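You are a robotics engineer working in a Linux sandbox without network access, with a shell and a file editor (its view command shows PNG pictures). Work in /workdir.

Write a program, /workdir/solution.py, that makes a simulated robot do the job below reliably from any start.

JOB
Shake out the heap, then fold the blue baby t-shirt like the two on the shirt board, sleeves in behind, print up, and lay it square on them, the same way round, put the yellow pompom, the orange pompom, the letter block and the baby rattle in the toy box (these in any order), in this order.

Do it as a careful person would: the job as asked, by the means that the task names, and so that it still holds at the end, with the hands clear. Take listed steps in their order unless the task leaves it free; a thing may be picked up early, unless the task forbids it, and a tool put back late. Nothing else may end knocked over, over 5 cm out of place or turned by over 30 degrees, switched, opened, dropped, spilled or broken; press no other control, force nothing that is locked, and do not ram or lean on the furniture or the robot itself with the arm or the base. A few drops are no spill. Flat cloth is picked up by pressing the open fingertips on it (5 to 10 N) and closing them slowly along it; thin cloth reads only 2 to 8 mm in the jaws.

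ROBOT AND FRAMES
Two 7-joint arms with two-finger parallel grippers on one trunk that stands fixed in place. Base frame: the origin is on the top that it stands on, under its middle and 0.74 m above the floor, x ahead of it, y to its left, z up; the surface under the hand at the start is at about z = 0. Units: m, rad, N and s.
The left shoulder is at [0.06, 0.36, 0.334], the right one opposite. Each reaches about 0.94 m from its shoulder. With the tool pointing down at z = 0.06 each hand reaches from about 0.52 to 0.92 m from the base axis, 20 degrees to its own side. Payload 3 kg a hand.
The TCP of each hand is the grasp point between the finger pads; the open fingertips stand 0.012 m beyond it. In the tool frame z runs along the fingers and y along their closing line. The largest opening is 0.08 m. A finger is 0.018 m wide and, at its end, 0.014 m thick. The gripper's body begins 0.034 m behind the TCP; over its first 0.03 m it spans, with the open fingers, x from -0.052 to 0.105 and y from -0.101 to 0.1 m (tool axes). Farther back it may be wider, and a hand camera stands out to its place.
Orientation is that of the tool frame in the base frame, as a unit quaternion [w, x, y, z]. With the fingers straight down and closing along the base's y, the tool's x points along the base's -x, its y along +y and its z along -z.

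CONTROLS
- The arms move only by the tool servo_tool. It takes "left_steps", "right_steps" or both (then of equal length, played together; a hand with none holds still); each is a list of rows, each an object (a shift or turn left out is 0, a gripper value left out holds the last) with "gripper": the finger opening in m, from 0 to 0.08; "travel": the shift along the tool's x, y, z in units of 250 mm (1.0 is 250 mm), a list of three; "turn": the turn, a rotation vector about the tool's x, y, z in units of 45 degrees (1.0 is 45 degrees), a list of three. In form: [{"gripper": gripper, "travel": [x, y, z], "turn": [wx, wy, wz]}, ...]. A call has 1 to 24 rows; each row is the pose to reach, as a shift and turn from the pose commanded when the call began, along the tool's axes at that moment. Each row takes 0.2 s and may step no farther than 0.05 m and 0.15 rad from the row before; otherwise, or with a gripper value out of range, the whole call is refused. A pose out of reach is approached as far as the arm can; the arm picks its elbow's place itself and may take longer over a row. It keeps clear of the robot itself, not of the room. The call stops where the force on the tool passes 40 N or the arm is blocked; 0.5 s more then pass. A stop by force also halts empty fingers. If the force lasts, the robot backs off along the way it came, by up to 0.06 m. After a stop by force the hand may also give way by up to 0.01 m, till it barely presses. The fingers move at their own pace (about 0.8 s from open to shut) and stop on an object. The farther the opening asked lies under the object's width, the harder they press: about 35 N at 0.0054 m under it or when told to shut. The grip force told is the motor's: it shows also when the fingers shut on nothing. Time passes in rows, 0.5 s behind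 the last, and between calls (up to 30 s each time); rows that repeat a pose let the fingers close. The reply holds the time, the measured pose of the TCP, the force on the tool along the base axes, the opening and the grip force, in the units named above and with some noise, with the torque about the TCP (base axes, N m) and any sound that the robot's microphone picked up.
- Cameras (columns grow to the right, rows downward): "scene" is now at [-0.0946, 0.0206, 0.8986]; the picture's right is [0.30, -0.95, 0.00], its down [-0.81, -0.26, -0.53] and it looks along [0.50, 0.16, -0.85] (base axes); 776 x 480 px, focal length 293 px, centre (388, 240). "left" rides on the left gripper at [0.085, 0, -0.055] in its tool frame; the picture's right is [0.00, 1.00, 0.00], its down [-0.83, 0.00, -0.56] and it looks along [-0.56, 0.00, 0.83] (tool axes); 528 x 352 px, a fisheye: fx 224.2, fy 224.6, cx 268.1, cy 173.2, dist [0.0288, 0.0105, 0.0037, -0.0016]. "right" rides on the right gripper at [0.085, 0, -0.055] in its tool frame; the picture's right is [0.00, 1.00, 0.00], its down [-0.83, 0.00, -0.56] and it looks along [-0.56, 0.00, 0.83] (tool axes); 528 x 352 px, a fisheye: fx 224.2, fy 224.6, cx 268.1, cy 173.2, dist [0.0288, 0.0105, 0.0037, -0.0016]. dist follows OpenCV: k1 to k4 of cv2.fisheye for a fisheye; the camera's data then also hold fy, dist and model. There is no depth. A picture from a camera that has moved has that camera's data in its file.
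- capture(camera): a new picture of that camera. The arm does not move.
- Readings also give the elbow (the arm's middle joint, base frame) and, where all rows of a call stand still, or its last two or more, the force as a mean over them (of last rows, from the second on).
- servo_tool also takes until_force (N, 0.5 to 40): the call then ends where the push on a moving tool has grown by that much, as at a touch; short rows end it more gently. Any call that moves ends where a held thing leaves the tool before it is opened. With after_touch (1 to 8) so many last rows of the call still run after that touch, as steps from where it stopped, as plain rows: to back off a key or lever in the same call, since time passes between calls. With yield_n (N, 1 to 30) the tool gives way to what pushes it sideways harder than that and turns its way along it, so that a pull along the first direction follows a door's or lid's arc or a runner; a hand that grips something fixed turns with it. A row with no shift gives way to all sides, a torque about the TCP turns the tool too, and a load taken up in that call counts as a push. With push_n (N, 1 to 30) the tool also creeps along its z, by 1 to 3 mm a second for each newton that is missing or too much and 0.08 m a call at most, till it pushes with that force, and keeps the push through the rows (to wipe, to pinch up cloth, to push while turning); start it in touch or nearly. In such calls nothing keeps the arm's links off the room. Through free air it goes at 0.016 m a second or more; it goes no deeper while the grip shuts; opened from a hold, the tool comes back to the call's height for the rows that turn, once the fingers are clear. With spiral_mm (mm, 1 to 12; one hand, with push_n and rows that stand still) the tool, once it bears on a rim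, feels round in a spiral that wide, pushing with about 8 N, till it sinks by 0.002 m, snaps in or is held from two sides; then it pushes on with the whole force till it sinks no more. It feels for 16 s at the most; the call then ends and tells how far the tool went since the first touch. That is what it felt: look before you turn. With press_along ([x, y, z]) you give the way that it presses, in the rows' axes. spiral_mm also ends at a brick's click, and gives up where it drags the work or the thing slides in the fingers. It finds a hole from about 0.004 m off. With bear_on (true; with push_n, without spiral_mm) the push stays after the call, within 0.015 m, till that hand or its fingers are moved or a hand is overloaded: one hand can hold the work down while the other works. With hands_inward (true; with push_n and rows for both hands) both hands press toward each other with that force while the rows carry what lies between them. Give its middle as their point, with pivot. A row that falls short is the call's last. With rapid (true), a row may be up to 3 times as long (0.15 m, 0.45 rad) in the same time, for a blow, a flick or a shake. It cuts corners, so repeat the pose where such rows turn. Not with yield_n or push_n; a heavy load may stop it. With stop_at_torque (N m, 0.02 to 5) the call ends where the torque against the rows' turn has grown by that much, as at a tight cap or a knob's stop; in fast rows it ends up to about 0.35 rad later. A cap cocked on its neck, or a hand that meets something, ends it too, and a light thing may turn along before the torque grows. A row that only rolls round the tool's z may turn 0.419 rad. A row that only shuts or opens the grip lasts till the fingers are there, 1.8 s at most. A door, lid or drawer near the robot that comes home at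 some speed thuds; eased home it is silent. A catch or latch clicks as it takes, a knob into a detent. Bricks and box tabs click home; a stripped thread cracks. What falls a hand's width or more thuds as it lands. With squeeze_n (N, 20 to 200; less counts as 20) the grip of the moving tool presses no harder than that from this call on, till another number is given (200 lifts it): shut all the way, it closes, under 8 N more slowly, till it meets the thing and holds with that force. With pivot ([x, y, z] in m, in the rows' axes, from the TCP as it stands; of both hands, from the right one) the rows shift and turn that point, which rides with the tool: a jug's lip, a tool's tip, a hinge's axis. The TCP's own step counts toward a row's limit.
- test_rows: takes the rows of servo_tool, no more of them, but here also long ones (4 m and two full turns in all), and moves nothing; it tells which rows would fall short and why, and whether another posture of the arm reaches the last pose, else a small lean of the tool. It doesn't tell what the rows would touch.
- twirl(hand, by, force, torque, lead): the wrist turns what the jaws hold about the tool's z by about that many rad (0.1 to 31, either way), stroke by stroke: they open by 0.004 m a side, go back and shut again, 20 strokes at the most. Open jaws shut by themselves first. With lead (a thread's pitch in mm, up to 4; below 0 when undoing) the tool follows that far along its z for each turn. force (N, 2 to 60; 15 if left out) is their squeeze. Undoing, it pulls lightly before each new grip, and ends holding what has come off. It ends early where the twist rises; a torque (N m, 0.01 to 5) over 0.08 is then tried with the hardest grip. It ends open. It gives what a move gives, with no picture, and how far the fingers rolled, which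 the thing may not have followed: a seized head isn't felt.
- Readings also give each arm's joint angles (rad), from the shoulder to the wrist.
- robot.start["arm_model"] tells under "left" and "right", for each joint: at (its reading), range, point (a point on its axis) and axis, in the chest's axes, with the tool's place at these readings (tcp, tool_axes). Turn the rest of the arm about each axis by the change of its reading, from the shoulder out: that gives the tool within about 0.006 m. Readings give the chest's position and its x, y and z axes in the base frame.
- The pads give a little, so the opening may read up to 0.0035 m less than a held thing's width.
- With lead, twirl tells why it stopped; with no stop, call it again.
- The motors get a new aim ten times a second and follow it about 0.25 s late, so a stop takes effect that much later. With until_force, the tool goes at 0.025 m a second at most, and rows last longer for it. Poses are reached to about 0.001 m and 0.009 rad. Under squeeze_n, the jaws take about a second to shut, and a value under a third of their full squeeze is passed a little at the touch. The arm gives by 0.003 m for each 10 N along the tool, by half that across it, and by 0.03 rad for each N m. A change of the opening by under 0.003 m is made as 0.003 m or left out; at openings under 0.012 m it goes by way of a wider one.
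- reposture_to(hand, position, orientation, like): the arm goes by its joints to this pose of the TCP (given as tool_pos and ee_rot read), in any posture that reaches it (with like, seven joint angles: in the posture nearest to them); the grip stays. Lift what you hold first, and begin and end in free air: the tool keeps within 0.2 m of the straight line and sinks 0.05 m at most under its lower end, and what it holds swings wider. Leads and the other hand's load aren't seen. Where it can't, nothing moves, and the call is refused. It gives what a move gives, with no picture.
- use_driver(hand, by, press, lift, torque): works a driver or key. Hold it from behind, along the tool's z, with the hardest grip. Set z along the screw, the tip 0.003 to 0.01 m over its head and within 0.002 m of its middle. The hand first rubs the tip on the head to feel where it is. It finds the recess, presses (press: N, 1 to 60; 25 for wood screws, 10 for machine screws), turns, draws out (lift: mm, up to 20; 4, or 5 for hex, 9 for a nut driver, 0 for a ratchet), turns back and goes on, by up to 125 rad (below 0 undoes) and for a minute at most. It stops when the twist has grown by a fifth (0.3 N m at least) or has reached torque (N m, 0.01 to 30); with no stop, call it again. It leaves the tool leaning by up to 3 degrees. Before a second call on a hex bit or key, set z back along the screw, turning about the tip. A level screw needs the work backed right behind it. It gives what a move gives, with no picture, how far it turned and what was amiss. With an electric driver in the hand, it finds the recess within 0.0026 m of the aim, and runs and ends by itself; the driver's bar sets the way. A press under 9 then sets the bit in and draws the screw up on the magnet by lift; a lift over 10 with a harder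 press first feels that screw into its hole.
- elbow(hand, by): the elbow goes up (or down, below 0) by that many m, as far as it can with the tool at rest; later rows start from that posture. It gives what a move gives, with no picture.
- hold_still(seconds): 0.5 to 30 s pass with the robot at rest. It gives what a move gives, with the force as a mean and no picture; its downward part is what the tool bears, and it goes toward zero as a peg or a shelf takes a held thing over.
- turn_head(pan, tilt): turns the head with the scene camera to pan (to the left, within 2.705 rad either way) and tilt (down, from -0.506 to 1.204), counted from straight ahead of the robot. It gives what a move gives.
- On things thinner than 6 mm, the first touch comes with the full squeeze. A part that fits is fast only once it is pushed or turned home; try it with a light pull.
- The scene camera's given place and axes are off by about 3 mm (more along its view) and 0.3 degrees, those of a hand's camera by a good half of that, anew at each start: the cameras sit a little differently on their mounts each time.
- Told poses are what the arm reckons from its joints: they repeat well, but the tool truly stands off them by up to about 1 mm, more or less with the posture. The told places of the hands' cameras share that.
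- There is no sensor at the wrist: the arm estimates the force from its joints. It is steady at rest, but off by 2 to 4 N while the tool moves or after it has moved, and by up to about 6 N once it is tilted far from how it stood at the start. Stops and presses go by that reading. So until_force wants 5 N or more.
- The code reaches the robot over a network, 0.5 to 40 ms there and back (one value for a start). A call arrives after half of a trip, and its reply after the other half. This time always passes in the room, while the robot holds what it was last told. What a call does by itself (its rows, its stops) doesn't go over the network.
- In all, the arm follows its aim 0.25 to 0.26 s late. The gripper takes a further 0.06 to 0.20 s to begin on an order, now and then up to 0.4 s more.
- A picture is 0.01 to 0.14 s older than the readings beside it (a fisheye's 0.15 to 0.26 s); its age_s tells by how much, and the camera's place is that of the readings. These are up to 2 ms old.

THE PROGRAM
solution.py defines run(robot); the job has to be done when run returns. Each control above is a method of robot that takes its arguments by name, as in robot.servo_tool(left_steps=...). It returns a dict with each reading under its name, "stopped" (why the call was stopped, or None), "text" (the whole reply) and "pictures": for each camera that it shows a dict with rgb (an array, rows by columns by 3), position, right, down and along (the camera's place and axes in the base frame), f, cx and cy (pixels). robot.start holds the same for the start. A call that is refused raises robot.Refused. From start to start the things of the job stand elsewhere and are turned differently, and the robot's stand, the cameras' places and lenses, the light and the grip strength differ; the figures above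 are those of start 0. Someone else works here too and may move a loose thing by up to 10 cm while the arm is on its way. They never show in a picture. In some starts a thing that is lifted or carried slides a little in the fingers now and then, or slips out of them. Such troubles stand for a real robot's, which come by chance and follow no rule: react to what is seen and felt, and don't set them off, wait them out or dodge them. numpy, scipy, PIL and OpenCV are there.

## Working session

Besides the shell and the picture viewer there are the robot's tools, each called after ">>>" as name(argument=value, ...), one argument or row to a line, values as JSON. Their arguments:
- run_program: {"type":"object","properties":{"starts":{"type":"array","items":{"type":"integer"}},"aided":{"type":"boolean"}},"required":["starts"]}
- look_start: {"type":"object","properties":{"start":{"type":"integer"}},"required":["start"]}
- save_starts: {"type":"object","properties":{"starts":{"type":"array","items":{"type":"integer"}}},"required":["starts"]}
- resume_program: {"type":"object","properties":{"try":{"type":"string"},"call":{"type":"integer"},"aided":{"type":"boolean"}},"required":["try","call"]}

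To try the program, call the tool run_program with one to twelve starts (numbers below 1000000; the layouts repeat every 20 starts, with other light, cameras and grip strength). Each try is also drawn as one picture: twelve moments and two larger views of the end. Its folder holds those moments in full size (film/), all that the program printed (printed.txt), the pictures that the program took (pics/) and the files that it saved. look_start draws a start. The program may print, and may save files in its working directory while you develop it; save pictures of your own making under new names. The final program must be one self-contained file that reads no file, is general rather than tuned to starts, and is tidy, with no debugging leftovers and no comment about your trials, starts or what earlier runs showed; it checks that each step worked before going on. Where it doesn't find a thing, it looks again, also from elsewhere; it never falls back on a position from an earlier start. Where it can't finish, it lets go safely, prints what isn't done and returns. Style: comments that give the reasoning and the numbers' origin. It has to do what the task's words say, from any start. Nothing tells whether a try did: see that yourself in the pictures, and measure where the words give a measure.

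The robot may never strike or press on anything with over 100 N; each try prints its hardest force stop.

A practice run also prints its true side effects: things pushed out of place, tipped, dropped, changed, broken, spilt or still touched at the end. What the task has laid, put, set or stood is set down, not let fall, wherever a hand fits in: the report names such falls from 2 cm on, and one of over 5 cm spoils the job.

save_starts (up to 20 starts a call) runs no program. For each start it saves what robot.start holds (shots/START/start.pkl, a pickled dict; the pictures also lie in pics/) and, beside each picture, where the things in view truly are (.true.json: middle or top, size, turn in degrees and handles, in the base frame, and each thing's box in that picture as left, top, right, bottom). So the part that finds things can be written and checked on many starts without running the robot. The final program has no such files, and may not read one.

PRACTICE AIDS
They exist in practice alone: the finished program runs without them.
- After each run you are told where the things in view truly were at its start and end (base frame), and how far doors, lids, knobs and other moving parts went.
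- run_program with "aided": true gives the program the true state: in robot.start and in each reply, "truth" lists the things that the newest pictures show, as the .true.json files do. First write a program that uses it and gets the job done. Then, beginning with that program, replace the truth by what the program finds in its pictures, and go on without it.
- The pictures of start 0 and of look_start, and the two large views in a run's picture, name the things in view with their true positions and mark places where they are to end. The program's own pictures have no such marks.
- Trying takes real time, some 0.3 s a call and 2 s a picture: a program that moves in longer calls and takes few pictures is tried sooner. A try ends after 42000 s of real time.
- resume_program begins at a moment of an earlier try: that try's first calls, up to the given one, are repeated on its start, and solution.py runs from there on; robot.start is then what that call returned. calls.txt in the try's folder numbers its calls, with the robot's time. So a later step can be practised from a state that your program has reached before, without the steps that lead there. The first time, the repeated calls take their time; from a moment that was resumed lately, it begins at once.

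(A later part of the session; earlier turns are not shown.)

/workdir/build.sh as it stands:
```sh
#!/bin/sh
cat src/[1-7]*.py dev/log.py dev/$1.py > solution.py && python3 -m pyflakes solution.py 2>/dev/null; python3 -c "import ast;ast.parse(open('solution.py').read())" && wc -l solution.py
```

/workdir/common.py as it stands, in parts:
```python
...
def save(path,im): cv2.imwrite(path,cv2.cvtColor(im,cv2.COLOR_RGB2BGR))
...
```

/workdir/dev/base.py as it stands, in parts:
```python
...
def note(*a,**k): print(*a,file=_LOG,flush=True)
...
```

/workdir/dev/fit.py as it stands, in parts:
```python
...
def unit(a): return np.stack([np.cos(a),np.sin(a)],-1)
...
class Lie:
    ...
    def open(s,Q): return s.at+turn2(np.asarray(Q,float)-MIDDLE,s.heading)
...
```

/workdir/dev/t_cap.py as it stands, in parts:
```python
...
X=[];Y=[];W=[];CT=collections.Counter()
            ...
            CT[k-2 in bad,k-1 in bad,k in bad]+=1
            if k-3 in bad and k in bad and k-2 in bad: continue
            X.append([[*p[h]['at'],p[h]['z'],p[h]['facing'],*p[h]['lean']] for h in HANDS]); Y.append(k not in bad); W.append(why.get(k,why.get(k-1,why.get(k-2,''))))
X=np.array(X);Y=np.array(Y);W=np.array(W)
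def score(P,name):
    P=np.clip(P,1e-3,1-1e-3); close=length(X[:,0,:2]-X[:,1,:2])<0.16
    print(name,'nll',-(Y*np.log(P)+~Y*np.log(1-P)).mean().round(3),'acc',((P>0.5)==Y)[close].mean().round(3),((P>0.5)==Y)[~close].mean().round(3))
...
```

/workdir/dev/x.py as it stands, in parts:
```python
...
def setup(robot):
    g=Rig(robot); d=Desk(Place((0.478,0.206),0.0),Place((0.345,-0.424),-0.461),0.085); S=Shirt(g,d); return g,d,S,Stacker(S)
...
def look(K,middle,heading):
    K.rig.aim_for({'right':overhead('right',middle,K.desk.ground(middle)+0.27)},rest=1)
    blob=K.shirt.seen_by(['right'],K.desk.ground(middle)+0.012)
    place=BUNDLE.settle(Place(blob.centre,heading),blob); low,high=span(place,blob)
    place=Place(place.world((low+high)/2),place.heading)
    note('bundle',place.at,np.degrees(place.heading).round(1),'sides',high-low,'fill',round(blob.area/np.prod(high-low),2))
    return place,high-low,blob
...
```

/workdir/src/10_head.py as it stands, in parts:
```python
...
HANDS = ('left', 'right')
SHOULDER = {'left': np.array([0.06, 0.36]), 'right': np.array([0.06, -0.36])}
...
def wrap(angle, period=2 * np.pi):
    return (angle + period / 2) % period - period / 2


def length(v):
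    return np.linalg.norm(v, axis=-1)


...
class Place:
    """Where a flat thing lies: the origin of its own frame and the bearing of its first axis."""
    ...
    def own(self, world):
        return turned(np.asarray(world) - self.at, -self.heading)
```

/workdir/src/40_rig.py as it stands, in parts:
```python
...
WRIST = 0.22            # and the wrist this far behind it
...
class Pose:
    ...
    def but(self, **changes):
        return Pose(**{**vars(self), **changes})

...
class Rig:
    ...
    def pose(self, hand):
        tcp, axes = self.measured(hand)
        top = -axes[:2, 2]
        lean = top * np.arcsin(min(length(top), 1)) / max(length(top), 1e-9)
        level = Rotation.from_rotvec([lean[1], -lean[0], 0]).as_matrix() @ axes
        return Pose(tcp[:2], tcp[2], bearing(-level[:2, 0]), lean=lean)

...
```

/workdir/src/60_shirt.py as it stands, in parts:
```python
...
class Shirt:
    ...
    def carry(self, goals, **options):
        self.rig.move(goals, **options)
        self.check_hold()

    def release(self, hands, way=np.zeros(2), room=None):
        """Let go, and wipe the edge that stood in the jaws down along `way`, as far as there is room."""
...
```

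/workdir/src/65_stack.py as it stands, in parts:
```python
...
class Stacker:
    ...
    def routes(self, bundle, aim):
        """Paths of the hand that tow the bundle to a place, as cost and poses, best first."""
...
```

```bash
cd /workdir; cat runs/023_*/res.txt | cut -c1-170
```

```text
[ 0.43 -0.04] 55 0.118 [0.12 0.12] X... ...... [19, 1] [0.01 0.  ] 2.4  [' other arm; short by 0.019 m and 0.0 rad']
[ 0.38 -0.18] 49 0.113 [0.24 0.24] .... ...... [0, 0] [0.01 0.01] 1.2  []
[ 0.41 -0.1 ] 77 0.13 [0.24 0.  ] X... ..XX.. [9, 0] [0.01 0.  ] 1.7  ['e other arm; short by 0.01 m and 0.0 rad']
[ 0.46 -0.09] 54 0.127 [0.24 0.24] .... ...... [1, 1] [0.   0.01] 1.3  []
[ 0.36 -0.1 ] 49 0.133 [0.   0.12] XXXX ...... [8, 0] [0.01 0.  ] 1.0  [' other arm; short by 0.009 m and 0.0 rad']
[ 0.41 -0.19] 55 0.127 [0. 0.] X... ...... [32, 27] [0.   0.01] 1.4  [' other arm; short by 0.032 m and 0.0 rad']
[ 0.43 -0.22] 48 0.125 [0.12 0.  ] .... ...... [1, 0] [0.01 0.  ] 1.2  []
[ 0.39 -0.01] 90 0.125 [0.24 0.24] .... ...... [0, 1] [0. 0.] 1.2  []
[ 0.44 -0.13] 85 0.121 [0.24 0.24] .... ...... [1, 1] [0. 0.] 1.3  []
[ 0.39 -0.22] 91 0.12 [0.24 0.12] .... ...X.. [1, 1] [0.01 0.01] 2.0  []
[ 0.38 -0.05] 61 0.126 [0.12 0.  ] .... ...... [1, 1] [0. 0.] 1.2  []
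[ 0.49 -0.21] 56 0.111 [0.   0.12] .... ...... [1, 0] [0.   0.01] 1.2  []
[ 0.5  -0.17] 59 0.116 [0.24 0.12] .... ...... [1, 1] [0.01 0.01] 1.2  []
[ 0.43 -0.07] 84 0.111 [0.12 0.12] .... ...... [1, 1] [0.01 0.  ] 1.2  []
[ 0.37 -0.01] 68 0.115 [0.12 0.24] .... ...... [1, 1] [0.01 0.01] 1.2  []
[ 0.46 -0.12] 49 0.13 [0.   0.12] .... ...... [0, 0] [0.01 0.01] 1.3  []
[ 0.39 -0.12] 82 0.121 [0.12 0.24] .... ...... [1, 0] [0.   0.01] 1.2  []
[ 0.51 -0.12] 76 0.124 [0.12 0.  ] .... ...... [1, 0] [0.   0.01] 1.9  []
[ 0.34 -0.05] 61 0.127 [0.12 0.12] .... ...... [1, 1] [0.01 0.01] 1.2  []
[ 0.35 -0.2 ] 82 0.135 [0. 0.] .... ...... [27, 28] [0. 0.] 1.1 stopped in row 3 (left hand): the arm wa []
[ 0.43 -0.21] 69 0.115 [0. 0.] XX.. ...... [15, 8] [0. 0.] 1.0  [' other arm; short by 0.015 m and 0.0 rad']
[ 0.37 -0.15] 59 0.125 [0.12 0.24] .... ...... [1, 1] [0.01 0.  ] 1.2  []
[ 0.39 -0.01] 49 0.124 [0. 0.] .... ...... [1, 1] [0.   0.01] 1.3  []
[ 0.39 -0.14] 50 0.111 [0.12 0.  ] .... ...... [1, 0] [0.01 0.  ] 1.3  []
[ 0.48 -0.2 ] 63 0.116 [0.24 0.  ] .... ...... [1, 1] [0.   0.01] 1.2  []
[ 0.44 -0.12] 90 0.115 [0.24 0.24] .... ...... [1, 1] [0. 0.] 1.2  []
[ 0.46 -0.02] 61 0.135 [0. 0.] .... ...... [0, 1] [0. 0.] 1.2  []
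[ 0.46 -0.14] 61 0.135 [0.12 0.12] .... ...... [0, 1] [0.01 0.01] 1.2  []
[ 0.45 -0.03] 76 0.12 [0.   0.12] .... ...... [1, 1] [0.01 0.  ] 1.2  []
[ 0.5  -0.06] 84 0.11 [0. 0.] X... ...... [32, 27] [0.01 0.01] 0.8  [' other arm; short by 0.033 m and 0.0 rad']
[ 0.38 -0.15] 82 0.135 [0.   0.24] .... ...... [1, 0] [0.   0.01] 1.3  []
[ 0.39 -0.1 ] 72 0.112 [0.   0.12] .... ...... [1, 1] [0. 0.] 1.3  []
[ 0.51 -0.21] 75 0.119 [0.12 0.  ] X... ...... [40, 41] [0.   0.01] 1.0 stopped in row 2 (left hand): the arm wa ['e other arm; short by 0.01 m and 0.0 rad']
[ 0.43 -0.03] 56 0.134 [0. 0.] .... ...... [1, 1] [0.   0.01] 1.3  []
[ 0.49 -0.1 ] 80 0.132 [0.24 0.  ] .... ...... [1, 0] [0. 0.] 1.2  []
[ 0.46 -0.09] 69 0.124 [0.   0.24] .... ...... [1, 1] [0.01 0.  ] 1.2  []
[ 0.34 -0.13] 90 0.118 [0.   0.24] .... ...... [1, 1] [0. 0.] 1.2  []
[ 0.42 -0.08] 47 0.127 [0. 0.] .... ...... [1, 0] [0.01 0.  ] 1.3  []
[ 0.36 -0.03] 87 0.118 [0. 0.] .... ...... [1, 1] [0.01 0.  ] 1.2  []
[ 0.36 -0.15] 60 0.118 [0.   0.12] .... ...... [1, 0] [0. 0.] 1.2  []
[ 0.43 -0.11] 87 0.113 [0.   0.12] X... ...... [39, 39] [0.01 0.01] 1.0 stopped in row 2 (left hand): the arm wa ['e other arm; short by 0.01 m and 0.0 rad']
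[ 0.47 -0.05] 59 0.129 [0. 0.] .... ...... [0, 1] [0.   0.01] 1.2  []
[ 0.45 -0.14] 53 0.121 [0.12 0.24] .... ...... [1, 1] [0. 0.] 1.2  []
[ 0.4  -0.01] 83 0.112 [0.   0.24] .... ...... [1, 1] [0. 0.] 2.0  []
[ 0.51 -0.14] 83 0.133 [0.   0.12] X... ...... [39, 38] [0.01 0.  ] 1.0 stopped in row 2 (left hand): the arm wa [' other arm; short by 0.011 m and 0.0 rad']
[ 0.48 -0.22] 86 0.117 [0.24 0.  ] XX.. ...... [17, 8] [0. 0.] 1.0  [' other arm; short by 0.016 m and 0.0 rad']
[ 0.46 -0.22] 53 0.127 [0.24 0.  ] .... ...... [0, 1] [0.   0.01] 1.3  []
[ 0.48 -0.19] 60 0.129 [0.   0.24] .... ...... [1, 1] [0.01 0.  ] 1.2  []
[ 0.51 -0.02] 66 0.119 [0.   0.24] .... ...... [1, 1] [0.   0.01] 1.2  []
[ 0.45 -0.06] 72 0.119 [0.12 0.24] .... ...... [1, 0] [0. 0.] 1.2  []
[ 0.37 -0.09] 78 0.126 [0.12 0.  ] .... ...... [1, 1] [0.01 0.01] 1.3  []
[ 0.41 -0.08] 80 0.126 [0.   0.24] .... ...... [1, 1] [0.01 0.  ] 1.3  []
[ 0.37 -0.12] 74 0.126 [0.12 0.  ] .... ...... [1, 1] [0. 0.] 1.2  []
[ 0.47 -0.15] 46 0.119 [0. 0.] .... ...... [0, 0] [0. 0.] 1.2  []
[ 0.46 -0.11] 66 0.119 [0. 0.] .... ...... [1, 1] [0. 0.] 1.2  []
[ 0.5  -0.04] 69 0.118 [0. 0.] .... ...... [0, 1] [0.   0.01] 1.2  []
[ 0.51 -0.13] 62 0.125 [0. 0.] .... ...... [1, 0] [0.   0.01] 1.2  []
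[ 0.48 -0.02] 63 0.133 [0.   0.24] .... ...... [0, 0] [0.   0.01] 1.2  []
[ 0.5  -0.03] 90 0.124 [0.12 0.24] .... ...... [1, 1] [0.01 0.01] 1.3  []
[ 0.5  -0.12] 90 0.123 [0.24 0.  ] .... ...... [32, 34] [0.01 0.  ] 1.0 stopped in row 3 (left hand): the arm wa []
[ 0.37 -0.1 ] 71 0.121 [0.24 0.24] .... ...... [0, 1] [0.01 0.  ] 1.2  []
transit the left hand did not get where it was sent: None
[ 0.51 -0.17] -51 0.129 [0.   0.24] .... ...... [1, 1] [0. 0.] 1.1  []
[ 0.44 -0.09] -44 0.131 [0.12 0.12] .... ...... [1, 1] [0.01 0.01] 1.2  []
[ 0.44 -0.12] -51 0.113 [0.12 0.  ] .... ...... [1, 1] [0.01 0.01] 1.1  []
[ 0.46 -0.17] -63 0.133 [0.12 0.  ] .... ...... [1, 0] [0.   0.01] 1.4  []
[ 0.38 -0.08] -69 0.121 [0. 0.] .... ...... [1, 1] [0. 0.] 1.6  []
[ 0.39 -0.08] -47 0.128 [0.24 0.12] .... ...... [0, 1] [0.   0.01] 1.1  []
[ 0.48 -0.02] -78 0.129 [0. 0.] .... ...... [1, 1] [0.01 0.  ] 2.1  []
[ 0.35 -0.1 ] -54 0.12 [0.   0.24] .... ...... [0, 1] [0.01 0.01] 1.2  []
transit the left hand did not get where it was sent: None
[ 0.4  -0.21] -40 0.121 [0.12 0.  ] .... ...... [1, 0] [0.01 0.  ] 2.4  []
[ 0.44 -0.07] -76 0.133 [0.   0.24] .... ...... [1, 1] [0. 0.] 1.1  []
[ 0.43 -0.02] -59 0.112 [0. 0.] .... ...... [1, 1] [0.01 0.  ] 1.5  []
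[ 0.39 -0.19] -38 0.134 [0. 0.] .... ...... [1, 1] [0. 0.] 1.4  []
[ 0.37 -0.04] -46 0.121 [0.12 0.12] .... ...... [1, 1] [0.01 0.01] 1.1  []
[ 0.37 -0.13] -47 0.121 [0.   0.12] .... ...... [0, 0] [0.   0.01] 1.2  []
[ 0.5  -0.21] -68 0.11 [0.24 0.  ] X... ..X... [11, 0] [0.01 0.  ] 1.7  ['e other arm; short by 0.01 m and 0.0 rad']
[ 0.47 -0.03] -56 0.116 [0.   0.24] .... ...... [0, 0] [0. 0.] 1.1  []
[ 0.38 -0.06] -42 0.13 [0. 0.] .... ...... [1, 1] [0. 0.] 1.2  []
[ 0.44 -0.11] -66 0.132 [0.12 0.12] .... ...... [1, 0] [0.01 0.01] 1.2  []
[ 0.43 -0.12] -39 0.132 [0. 0.] .... ...... [0, 1] [0.01 0.  ] 1.1  []
[ 0.41 -0.1 ] -51 0.117 [0. 0.] .... ...... [1, 1] [0.01 0.  ] 1.1  []
[ 0.39 -0.15] -74 0.126 [0. 0.] .... ...... [1, 1] [0.01 0.  ] 1.1  []
[ 0.42 -0.18] -80 0.127 [0.12 0.24] .... ...... [1, 1] [0. 0.] 1.2  []
[ 0.46 -0.15] -47 0.133 [0.   0.24] .... ...... [0, 1] [0. 0.] 1.5  []
[ 0.38 -0.16] -49 0.114 [0.12 0.24] .... ...... [1, 1] [0.   0.01] 1.2  []
[ 0.38 -0.11] -52 0.133 [0.12 0.  ] .... ...... [1, 0] [0.01 0.01] 1.2  []
[ 0.47 -0.13] -68 0.13 [0.12 0.  ] .... ...... [0, 0] [0. 0.] 1.2  []
[ 0.52 -0.08] -60 0.128 [0.24 0.  ] .... ...... [1, 1] [0.01 0.01] 1.1  []
[ 0.51 -0.09] -70 0.126 [0.24 0.24] .... ...... [0, 1] [0.01 0.  ] 1.1  []
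[ 0.35 -0.14] -66 0.116 [0.24 0.  ] .... ...... [1, 0] [0.   0.01] 1.2  []
transit the left hand did not get where it was sent: None
[ 0.41 -0.18] -44 0.128 [0.12 0.12] .... ...... [1, 1] [0.01 0.  ] 2.3  []
[ 0.4 -0. ] -63 0.127 [0.12 0.  ] .... ...... [0, 1] [0.01 0.01] 1.2  []
transit the right hand did not get where it was sent: None
[ 0.5  -0.13] -60 0.116 [0. 0.] .... ...... [1, 1] [0.01 0.  ] 1.8  []
[ 0.51 -0.2 ] -56 0.117 [0.   0.12] .... ...... [1, 1] [0. 0.] 1.2  []
[ 0.39 -0.2 ] -44 0.117 [0. 0.] X... ...... [35, 34] [0.   0.01] 1.7 stopped in row 3 (left hand): the arm wa ['e other arm; short by 0.01 m and 0.0 rad']
[ 0.51 -0.15] -47 0.132 [0.12 0.12] .... ...... [1, 1] [0.01 0.  ] 2.0  []
[ 0.47 -0.12] -39 0.134 [0. 0.] .... ...... [0, 1] [0. 0.] 2.4  []
[ 0.44 -0.13] -59 0.115 [0.   0.24] .... ...... [1, 1] [0.   0.01] 1.2  []
transit the left hand did not get where it was sent: None
[ 0.47 -0.2 ] -66 0.112 [0. 0.] .... ...... [1, 1] [0.01 0.  ] 1.9  []
[ 0.43 -0.07] 34 0.114 [0. 0.] X... ..X... [10, 0] [0. 0.] 1.4  ['e other arm; short by 0.01 m and 0.0 rad']
[ 0.51 -0.21] 38 0.116 [0.12 0.  ] X... .XX... [20, 0] [0.   0.01] 1.8  [' other arm; short by 0.021 m and 0.0 rad']
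[ 0.49 -0.08] 4 0.112 [0. 0.] .... ...... [0, 1] [0.01 0.01] 1.1  []
[ 0.51 -0.01] 18 0.116 [0.   0.12] .... ...... [1, 0] [0.   0.01] 1.2  []
[ 0.42 -0.07] 8 0.122 [0.24 0.  ] .... ...... [1, 0] [0. 0.] 1.1  []
[ 0.38 -0.03] 18 0.115 [0.12 0.  ] .... ...... [0, 0] [0. 0.] 1.1  []
[ 0.39 -0.02] 22 0.117 [0.   0.24] .... ...... [1, 1] [0.01 0.  ] 1.1  []
[ 0.39 -0.13] 46 0.13 [0.   0.12] X... ...... [11, 1] [0.01 0.  ] 1.3  ['e other arm; short by 0.01 m and 0.0 rad']
[ 0.42 -0.15] 45 0.12 [0.24 0.  ] .... ...... [1, 1] [0.   0.01] 1.1  []
[ 0.36 -0.05] 7 0.123 [0.12 0.  ] .... ...... [0, 0] [0.01 0.  ] 1.1  []
[ 0.5  -0.02] 10 0.112 [0.   0.12] .... ...... [1, 0] [0.01 0.  ] 1.1  []
[ 0.41 -0.04] 4 0.124 [0.   0.24] .... ...... [0, 1] [0.01 0.  ] 1.1  []
[ 0.38 -0.14] 25 0.119 [0.   0.24] .... ...... [1, 0] [0. 0.] 1.1  []
[ 0.49 -0.09] 45 0.123 [0. 0.] .... ...... [1, 1] [0.   0.01] 1.1  []
[ 0.5  -0.17] 5 0.121 [0. 0.] .... ...... [0, 1] [0.   0.01] 1.1  []
[ 0.48 -0.08] 7 0.112 [0.12 0.  ] .... ...... [0, 1] [0. 0.] 1.1  []
[ 0.49 -0.08] 1 0.111 [0.24 0.12] .... ...... [1, 1] [0.   0.01] 1.1  []
[ 0.43 -0.15] 4 0.111 [0.   0.24] .... ...... [1, 1] [0. 0.] 1.2  []
[ 0.35 -0.1 ] 29 0.117 [0.24 0.12] .... ...... [1, 0] [0.01 0.  ] 1.1  []
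[ 0.38 -0.21] 33 0.11 [0.   0.24] .... ...... [0, 1] [0.01 0.01] 1.1  []
[ 0.45 -0.03] 40 0.123 [0.24 0.12] .... ...... [1, 1] [0. 0.] 1.2  []
[ 0.48 -0.17] 44 0.119 [0.12 0.12] .... ...... [0, 1] [0.   0.01] 1.1  []
[ 0.47 -0.07] 5 0.132 [0.   0.24] .... ...... [1, 1] [0.   0.01] 1.2  []
[ 0.48 -0.08] 44 0.134 [0.   0.24] .... ...... [1, 1] [0.   0.01] 1.1  []
[ 0.44 -0.09] 1 0.123 [0.24 0.12] .... ...... [1, 1] [0.01 0.01] 1.1  []
[ 0.51 -0.21] 26 0.113 [0. 0.] .... ...... [1, 0] [0.01 0.01] 1.9  []
[ 0.49 -0.11] 24 0.132 [0.24 0.24] .... ...... [1, 1] [0. 0.] 1.1  []
[ 0.35 -0.07] 41 0.126 [0. 0.] .... ...... [1, 1] [0.01 0.  ] 1.1  []
[ 0.51 -0.14] 26 0.125 [0. 0.] .... ...... [0, 1] [0.01 0.01] 1.2  []
[ 0.5  -0.22] 29 0.128 [0.24 0.24] .... ...... [1, 1] [0.01 0.  ] 1.1  []
[ 0.47 -0.2 ] 11 0.11 [0. 0.] .... ...... [0, 1] [0.   0.01] 1.1  []
[ 0.37 -0.07] 25 0.133 [0. 0.] .... ...... [1, 1] [0.   0.01] 1.1  []
[ 0.36 -0.16] 21 0.131 [0.   0.12] .... ...... [0, 1] [0.   0.01] 1.9  []
[ 0.43 -0.13] 10 0.113 [0.12 0.12] .... ...... [0, 1] [0.   0.01] 1.1  []
[ 0.41 -0.16] 2 0.13 [0.   0.24] .... ...... [0, 1] [0.01 0.01] 1.1  []
[ 0.52 -0.12] 33 0.12 [0.24 0.  ] .... ...... [0, 1] [0. 0.] 1.1  []
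[ 0.42 -0.05] 22 0.13 [0.   0.24] .... ...... [0, 0] [0. 0.] 1.1  []
[ 0.41 -0.04] 41 0.123 [0.12 0.12] .... ...... [0, 1] [0.01 0.01] 1.1  []
[ 0.48 -0.08] 18 0.128 [0.   0.24] .... ...... [1, 1] [0.   0.01] 1.1  []
[ 0.46 -0.17] 8 0.112 [0. 0.] .... ...... [1, 1] [0.01 0.01] 1.1  []
[ 0.39 -0.12] 16 0.117 [0.24 0.  ] .... ...... [1, 1] [0. 0.] 1.1  []
[ 0.37 -0.19] 34 0.122 [0.   0.12] X... ...... [1, 0] [0.01 0.  ] 2.3  [' other arm; short by 0.036 m and 0.0 rad']
[ 0.45 -0.08] 6 0.132 [0.12 0.  ] .... ...... [1, 0] [0.01 0.01] 1.1  []
[ 0.42 -0.16] 29 0.115 [0.12 0.  ] .... ...... [1, 1] [0.   0.01] 1.1  []
[ 0.42 -0.21] 31 0.129 [0.   0.24] .... ...... [1, 1] [0. 0.] 1.1  []
[ 0.45 -0.19] 15 0.11 [0.24 0.  ] .... ...... [1, 1] [0.01 0.01] 1.2  []
[ 0.42 -0.08] 40 0.113 [0.24 0.  ] .... ...... [1, 1] [0.01 0.  ] 1.1  []
[ 0.38 -0.21] 43 0.132 [0.   0.12] .... ...... [1, 0] [0.   0.01] 1.1  []
[ 0.45 -0.08] 35 0.117 [0. 0.] .... ...... [1, 0] [0. 0.] 1.1  []
[ 0.4  -0.14] 14 0.13 [0.24 0.  ] .... ...... [0, 1] [0. 0.] 1.1  []
[ 0.51 -0.04] 2 0.135 [0. 0.] .... ...... [0, 2] [0.01 0.01] 1.1  []
[ 0.35 -0.14] 24 0.118 [0.24 0.  ] .... ...... [0, 0] [0. 0.] 1.1  []
[ 0.35 -0.2 ] 31 0.125 [0.12 0.12] .... ...... [1, 0] [0.01 0.  ] 1.1  []
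[ 0.45 -0.05] 32 0.122 [0. 0.] .... ...... [0, 1] [0.   0.01] 1.1  []
[ 0.47 -0.01] 41 0.126 [0.24 0.24] .... ...... [1, 0] [0.   0.01] 1.2  []
[ 0.4  -0.07] 5 0.125 [0.12 0.24] .... ...... [1, 0] [0.01 0.01] 1.1  []
[ 0.52 -0.01] 22 0.134 [0. 0.] .... ...... [1, 1] [0.01 0.01] 1.1  []
[ 0.4  -0.12] 24 0.135 [0.   0.24] .... ...... [1, 0] [0.01 0.01] 1.1  []
[ 0.35 -0.16] 28 0.124 [0.12 0.  ] .... ...... [1, 1] [0. 0.] 1.1  []
[ 0.38 -0.04] 10 0.13 [0.   0.12] .... ...... [1, 1] [0.01 0.01] 1.1  []
[ 0.35 -0.02] 28 0.116 [0. 0.] .... ...... [1, 1] [0. 0.] 1.1  []
[ 0.42 -0.01] 45 0.123 [0.24 0.24] .... ...... [0, 0] [0.   0.01] 1.1  []
[ 0.39 -0.17] 42 0.133 [0. 0.] .... ...... [1, 1] [0.01 0.  ] 1.5  []
[ 0.52 -0.06] 41 0.113 [0.24 0.  ] .... ...... [1, 1] [0. 0.] 1.2  []
```

```bash
cd /workdir; grep -a 'stopped in' runs/023_*/log.txt | head -2 | cut -c1-300; grep -a -B1 -A1 SHORT runs/023_start900/log.txt | head -6 | cut -c1-200; grep -a -m3 -i 'short\|block' runs/023_start900/calls.txt | cut -c1-400;  grep -ah 'stopped in' runs/016_*/log.txt | sed -E 's/^.*stopped in//; s/[0-9]+(\.[0-9]+)?/N/g' | sort | uniq -c | sort -rn | head -5
```

```text
runs/023_start900/log.txt:   #61 [251s t=84.9] 3 l:[0.253,-0.187,0.11] Fz1 w40.0 e0.58 r:[0.44,-0.214,0.111] Fz0 w40.0 e0.40 stopped in row 3 (left hand): the arm was blocked (arm near the other arm); the commanded pose is now the meas 
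runs/023_start900/log.txt:   #100 [405s t=131.4] 3 l:[0.41,-0.184,0.11] Fz-0 w40.0 e0.55 r:[0.603,-0.235,0.11] Fz1 w40.0 e0.40 stopped in row 2 (left hand): the arm was blocked (arm near the other arm); the commanded pose is now the meas SHORT
   #3 [16s t=8.6] 19 l:[0.337,0.024,0.11] Fz0 w40.0 e0.64 r:[0.522,-0.109,0.108] Fz0 w40.0 e0.60  
   #4 [25s t=11.0] 3 l:[0.365,0.003,0.109] Fz1 w40.0 e0.63 r:[0.477,-0.077,0.11] Fz0 w40.0 e0.61  SHORT
   #5 [31s t=12.0] 2 l:[0.337,0.024,0.11] Fz1 w40.0 e0.64 r:[0.524,-0.108,0.11] Fz-0 w40.0 e0.60  
--
   #9 [43s t=17.4] 6 l:[0.294,-0.078,0.11] Fz1 w40.0 e0.62 r:[0.528,-0.129,0.11] Fz1 w40.0 e0.61  
   #10 [48s t=19.1] 3 l:[0.339,-0.087,0.111] Fz1 w40.0 e0.61 r:[0.476,-0.118,0.11] Fz1 w40.0 e0.61  SHORT
     25  row N (left hand): the force on the tool changed by as much as was asked; the commanded pose now li 
     22  row N (right hand): the force on the tool changed by as much as was asked; the commanded pose now l 
      1  row N (right hand): the arm was blocked; the commanded pose is now the measured one SHORT
      1  row N (right hand): the arm was blocked; the commanded pose is now the measured one
      1  row N (right hand): the arm was blocked (arm near the other arm); the commanded pose is now the mea SHORT
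```

```bash
cd /workdir; sed -i 's/^            if k-3 in bad and k in bad and k-2 in bad: continue$/            pass/' dev/t_cap.py; cat > dev/t_cap3.py <<'EOF'
exec(open('/workdir/dev/t_cap.py').read().split("if __name__")[0])
from scipy.optimize import minimize
w=X[:,:,:2]+WRIST*X[:,:,4:]; F=[]
for k,h in enumerate(HANDS):
    arm,ot=w[:,k]-SHOULDER[h],w[:,1-k]-SHOULDER[h]; r=length(arm); ne=arm*np.clip((arm*ot).sum(-1)/r**2,0,1)[:,None]
    F.append([r,-r,length(ot),length(ot-ne),length(w[:,0]-w[:,1]),length(w[:,k])])
F=np.moveaxis(np.array(F),-1,0)
names=['inner','outer','other sh','other arm','wrists','trunk']
for j,bins in ((0,np.arange(0.2,0.36,0.015)),(1,np.arange(-0.83,-0.74,0.01)),(2,np.arange(0.14,0.32,0.02)),(3,np.arange(0,0.24,0.02)),(4,np.arange(0.06,0.26,0.02)),(5,np.arange(0.1,0.32,0.02))):
    f=F.min(1); safe=(np.delete(f>[0.32,-0.76,0.26,0.08,0.12,0.24],j,1)).all(1)
    print(names[j],' '.join(f'{lo:.3f}:{Y[m].mean():.2f}({m.sum()})' for lo,hi in zip(bins,bins[1:]) if (m:=safe&(f[:,j]>lo)&(f[:,j]<=hi)).any()))
P=lambda p:0.97*np.exp(-(np.exp(p[6:])*np.maximum(p[:6]-F,0)**2).sum((1,2))/0.036**2)
def nll(p): q=np.clip(P(p),1e-3,1); return -(Y*np.log(q)+~Y*np.log(1-q)).mean()
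r=minimize(nll,np.r_[0.3,-0.785,0.25,0.15,0.18,0.22,np.log([0.3,10,0.3,0.03,0.03,0.1])],method='L-BFGS-B'); print(r.x[:6],np.exp(r.x[6:])); score(P(r.x),'fit'); print(Y.mean())
EOF
python3 dev/t_cap3.py
```

```text
inner 0.200:0.39(61) 0.215:0.51(67) 0.230:0.66(76) 0.245:0.84(82) 0.260:0.75(100) 0.275:0.94(103) 0.290:0.91(127) 0.305:0.94(122) 0.320:0.89(149) 0.335:0.94(179)
outer -0.830:0.00(31) -0.820:0.00(22) -0.810:0.32(31) -0.800:0.76(34) -0.790:0.87(47) -0.780:0.89(45) -0.770:0.98(47) -0.760:0.91(66)
other sh 0.140:0.00(2) 0.160:0.33(9) 0.180:0.67(12) 0.200:1.00(8) 0.220:0.83(18) 0.240:0.92(25) 0.260:1.00(28) 0.280:0.95(41)
other arm 0.000:0.66(64) 0.020:0.80(88) 0.040:0.84(100) 0.060:0.88(147) 0.080:0.87(212) 0.100:0.89(256) 0.120:0.97(394) 0.140:0.95(440) 0.160:0.95(454) 0.180:0.93(428) 0.200:0.96(331)
wrists 0.080:0.77(53) 0.100:0.98(129) 0.120:0.95(232) 0.140:0.92(344) 0.160:0.93(411) 0.180:0.95(462) 0.200:0.89(454) 0.220:0.97(407)
trunk 0.100:0.43(14) 0.120:0.56(18) 0.140:0.83(41) 0.160:0.83(42) 0.180:0.84(64) 0.200:0.92(77) 0.220:0.87(89) 0.240:0.90(106) 0.260:0.94(135) 0.280:0.93(141)
[ 0.294 -0.795  0.268  0.247 -5.231  0.262] [ 0.167 19.101  0.077  0.004  0.025  0.031]
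fit nll 0.297 acc 0.881 0.894
0.8005886681383371
```

```bash
cd /workdir; grep -av '#' runs/019_start16/log.txt | cut -c1-600; cat > dev/x1.py <<'EOF'
LAYING=[(0.155,0.197),(0.115,0.197),(0.085,0.182),(0.06,0.162),(0.03,0.13),(0.015,0.108),(0,0.085)]
def run(robot):
  try:
    g,d,S,K=setup(robot); S.holding={'right'}; p=g.pose('right'); note(vars(p))
    class B: place=Place((0.394,-0.272),np.radians(248.1)); sides=np.array([0.173,0.144])
    end=[r for r in K.routes(B,d.pile) if r[2:]==(0.12,0.06)][0][1][-1]; w=unit(d.pile.heading)
    lay=[end.but(at=end.at+t*w,z=z,lean=end.lean*max(0,1-t/0.12)) for t,z in LAYING]
    up=p.but(z=0.2,at=p.at+0.05*unit(-np.pi/2),lean=(0,0))
    far=up.but(at=(0.42,-0.1),facing=up.facing+1.5)
    S.carry({'right':[up,far,lay[0].but(z=0.205,at=lay[0].at+0.01*w),*lay]},step=0.03)
    S.release(['right'],-w,lambda p,z:np.ones(p.shape[:-1]))
    place,sides,blob=look(K,d.pile.at,d.pile.heading)
    note('on pile',d.pile.own(place.at),np.degrees(wrap(place.heading-d.pile.heading)).round(1))
  except Exception as e: note('FAILED',traceback.format_exc()[-600:])
EOF
cat dev/x_common.py dev/x1.py > dev/x.py; ./build.sh x
```

```text
[([0.268, 0.111], 0.04), ([0.263, 0.08], 0.04), ([0.253, 0.052], 0.04), ([0.238, 0.025], 0.04), ([0.218, 0.002], 0.054), ([0.194, -0.017], 0.082), ([0.167, -0.031], 0.108), ([0.137, -0.04], 0.13), ([0.107, -0.0], 0.163), ([0.077, 0.0], 0.197), ([0.047, 0.0], 0.197), ([0.02, -0.0], 0.185), ([-0.005, 0.0], 0.162), ([-0.02, -0.0], 0.146), ([-0.035, -0.0], 0.13), ([-0.05, -0.0], 0.108), ([-0.065, -0.0], 0.085)]
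      truth {"centre":[0.452,-0.476,0.077],"corners":[[0.404,-0.416,0.13],[0.409,-0.534,0.063],[0.504,-0.541,0.006],[0.51,-0.408,0.006]],"top_z":0.164,"own_corners":[[0.465,-0.47,0.022],[0.457,-0.514,0.004],[0.438,-0.477,0.075],[0.445,-0.436,0.03]],"lies_open":0.15,"neck":[0.51,-0.485,0.002]}
      truth {"centre":[0.402,-0.454,0.111],"corners":[[0.349,-0.503,0.167],[0.431,-0.53,0.035],[0.472,-0.401,0.039],[0.368,-0.383,0.166]],"top_z":0.198,"own_corners":[[0.415,-0.449,0.058],[0.415,-0.497,0.044],[0.388,-0.449,0.109],[0.412,-0.394,0.056]],"lies_open":0.13,"neck":[0.436,-0.466,0.026]}
      truth {"centre":[0.372,-0.442,0.09],"corners":[[0.297,-0.479,0.144],[0.411,-0.536,0.039],[0.47,-0.412,0.043],[0.347,-0.357,0.129]],"top_z":0.164,"own_corners":[[0.408,-0.445,0.055],[0.404,-0.5,0.048],[0.356,-0.435,0.079],[0.413,-0.392,0.047]],"lies_open":0.19,"neck":[0.43,-0.475,0.026]}
      truth {"centre":[0.338,-0.428,0.062],"corners":[[0.246,-0.454,0.082],[0.389,-0.53,0.06],[0.447,-0.409,0.074],[0.307,-0.333,0.054]],"top_z":0.097,"own_corners":[[0.387,-0.44,0.055],[0.381,-0.492,0.052],[0.336,-0.422,0.051],[0.406,-0.387,0.047]],"lies_open":0.26,"neck":[0.417,-0.474,0.051]}
      truth {"centre":[0.337,-0.429,0.06],"corners":[[0.234,-0.455,0.064],[0.388,-0.532,0.055],[0.449,-0.408,0.068],[0.306,-0.332,0.053]],"top_z":0.082,"own_corners":[[0.388,-0.44,0.055],[0.381,-0.493,0.052],[0.336,-0.422,0.051],[0.406,-0.387,0.047]],"lies_open":0.28,"neck":[0.417,-0.475,0.049]}
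bundle [ 0.339 -0.431] -30.2 sides [0.178 0.146] fill 0.94
on pile [-0.002 -0.008] -3.8
1681 solution.py
```

>>> resume_program(
  try="016_start16",
  call=166,
  aided=true,
)

```text
start 16: the program ran to its end; ended at 262 s after 7 calls; force stops 0; side effects: none; picture: runs/024_start16/film.png
truly, at the start (base frame, m): blue baby t-shirt middle [0.446, -0.035, 0.03], its own corners (two of the hem, then the upper outer ends) [[0.431, -0.007, 0.001], [0.494, 0.018, 0.002], [0.523, -0.001, 0.001], [0.384, -0.088, 0.002]], the middle of its top edge [0.482, -0.023, 0.034], 22% lying open; pompom middle [0.254, 0.255, 0.028], turned -90.0 degrees; toy box top [0.479, 0.205, 0.01], turned -90.0 degrees; pompom middle [0.254, 0.16, 0.028], turned -90.0 degrees; letter block middle [0.334, 0.256, 0.024], turned -36.0 degrees; baby rattle middle [0.344, 0.163, 0.021], turned -96.0 degrees; toy box middle [0.479, 0.205, 0.031], turned -90.0 degrees; toy board middle [0.389, 0.205, 0.003], turned -90.0 degrees; light switch rocker middle [0.785, 0.45, 0.453], turned to 7.0 degrees (shut -7.0, open 7.0); sewing tub middle [0.679, 0.23, 0.035], turned -90.0 degrees
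truly, at the end (base frame, m): blue baby t-shirt middle [0.345, -0.424, 0.06], its own corners (two of the hem, then the upper outer ends) [[0.42, -0.377, 0.031], [0.394, -0.47, 0.059], [0.34, -0.419, 0.068], [0.454, -0.377, 0.01]], the middle of its top edge [0.403, -0.476, 0.053], 30% lying open; pompom middle [0.254, 0.255, 0.028], turned -90.0 degrees; toy box top [0.479, 0.205, 0.01], turned -90.0 degrees; pompom middle [0.254, 0.16, 0.028], turned -90.0 degrees; letter block middle [0.334, 0.256, 0.024], turned -36.0 degrees; baby rattle middle [0.344, 0.163, 0.021], turned -96.0 degrees; folded baby t-shirt middle [0.343, -0.431, 0.036], turned -117.0 degrees; folded baby t-shirt middle [0.347, -0.436, 0.016], turned -118.0 degrees; shirt board middle [0.348, -0.43, 0.003], turned -117.0 degrees; toy board middle [0.389, 0.205, 0.003], turned -90.0 degrees; toy box middle [0.479, 0.205, 0.031], turned -90.0 degrees; sewing tub middle [0.679, 0.23, 0.035], turned -90.0 degrees; light switch rocker middle [0.785, 0.45, 0.453], turned to 7.0 degrees (shut -7.0, open 7.0)
truly, parts that move: light switch rocker turns from -7 (shut) to 7 (open) degrees: 7 at the start, 7 to 7 on the way, 7 at the end
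```

```bash
cd /workdir; grep -av '#' runs/024_start16/log.txt | cut -c1-300; ls runs/024_start16/pics runs/024_start16/film; cat mont.py | head -20; python3 - <<'EOF'
from PIL import Image
import glob
a=[Image.open(sorted(glob.glob(f'/workdir/runs/{r}_start16/pics/*right.png'))[-1]).crop((130,0,400,230)).resize((540,460)) for r in ('019','024')]
im=Image.new('RGB',(1080,460)); [im.paste(x,(540*k,0)) for k,x in enumerate(a)]; im.save('/workdir/pics/a.png')
EOF
```

```text
{'at': array([ 0.654, -0.409]), 'z': 0.0382, 'facing': 0.5117958176572147, 'grip': None, 'lean': array([0.004, 0.001])}
      truth {"centre":[0.345,-0.424,0.06],"corners":[[0.238,-0.45,0.053],[0.376,-0.536,0.058],[0.453,-0.362,0.01],[0.313,-0.35,0.055]],"top_z":0.094,"own_corners":[[0.42,-0.377,0.031],[0.394,-0.47,0.059],[0.34,-0.419,0.068],[0.454,-0.377,0.01]],"lies_open":0.3,"neck":[0.403,-0.476,0.053]}
bundle [ 0.344 -0.42 ] -29.6 sides [0.179 0.168] fill 0.87
on pile [-0.003  0.003] -3.2
runs/024_start16/film:
00_236s.png
01_236s.png
02_236s.png
03_252s.png
04_252s.png
05_252s.png
06_252s.png
07_252s.png
08_252s.png
09_262s.png
10_262s.png
11_262s.png

runs/024_start16/pics:
208_right.json
208_right.png
# mont.py run [last N pictures] [columns] [width]
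import cv2,glob,sys,numpy as np
r=sys.argv[1]; fs=sorted(glob.glob(f'runs/{r}/pics/*.png')); a=sys.argv[2]
fs=[f for f in fs if int(f.split('/')[-1][:3]) in map(int,a.split(','))] if ',' in a else fs[-int(a):]
C=int(sys.argv[3]) if len(sys.argv)>3 else 4; W=int(sys.argv[4]) if len(sys.argv)>4 else 400
ims=[]
for f in fs:
    im=cv2.resize(cv2.imread(f),(W,W*2//3),interpolation=cv2.INTER_AREA); cv2.putText(im,f.split('/')[-1][:-4],(5,18),0,0.6,(0,255,255),2); ims.append(im)
ims+=[ims[0]*0]*(-len(ims)%C)
cv2.imwrite('pics/a.png',np.vstack([np.hstack(ims[i:i+C]) for i in range(0,len(ims),C)]))
```

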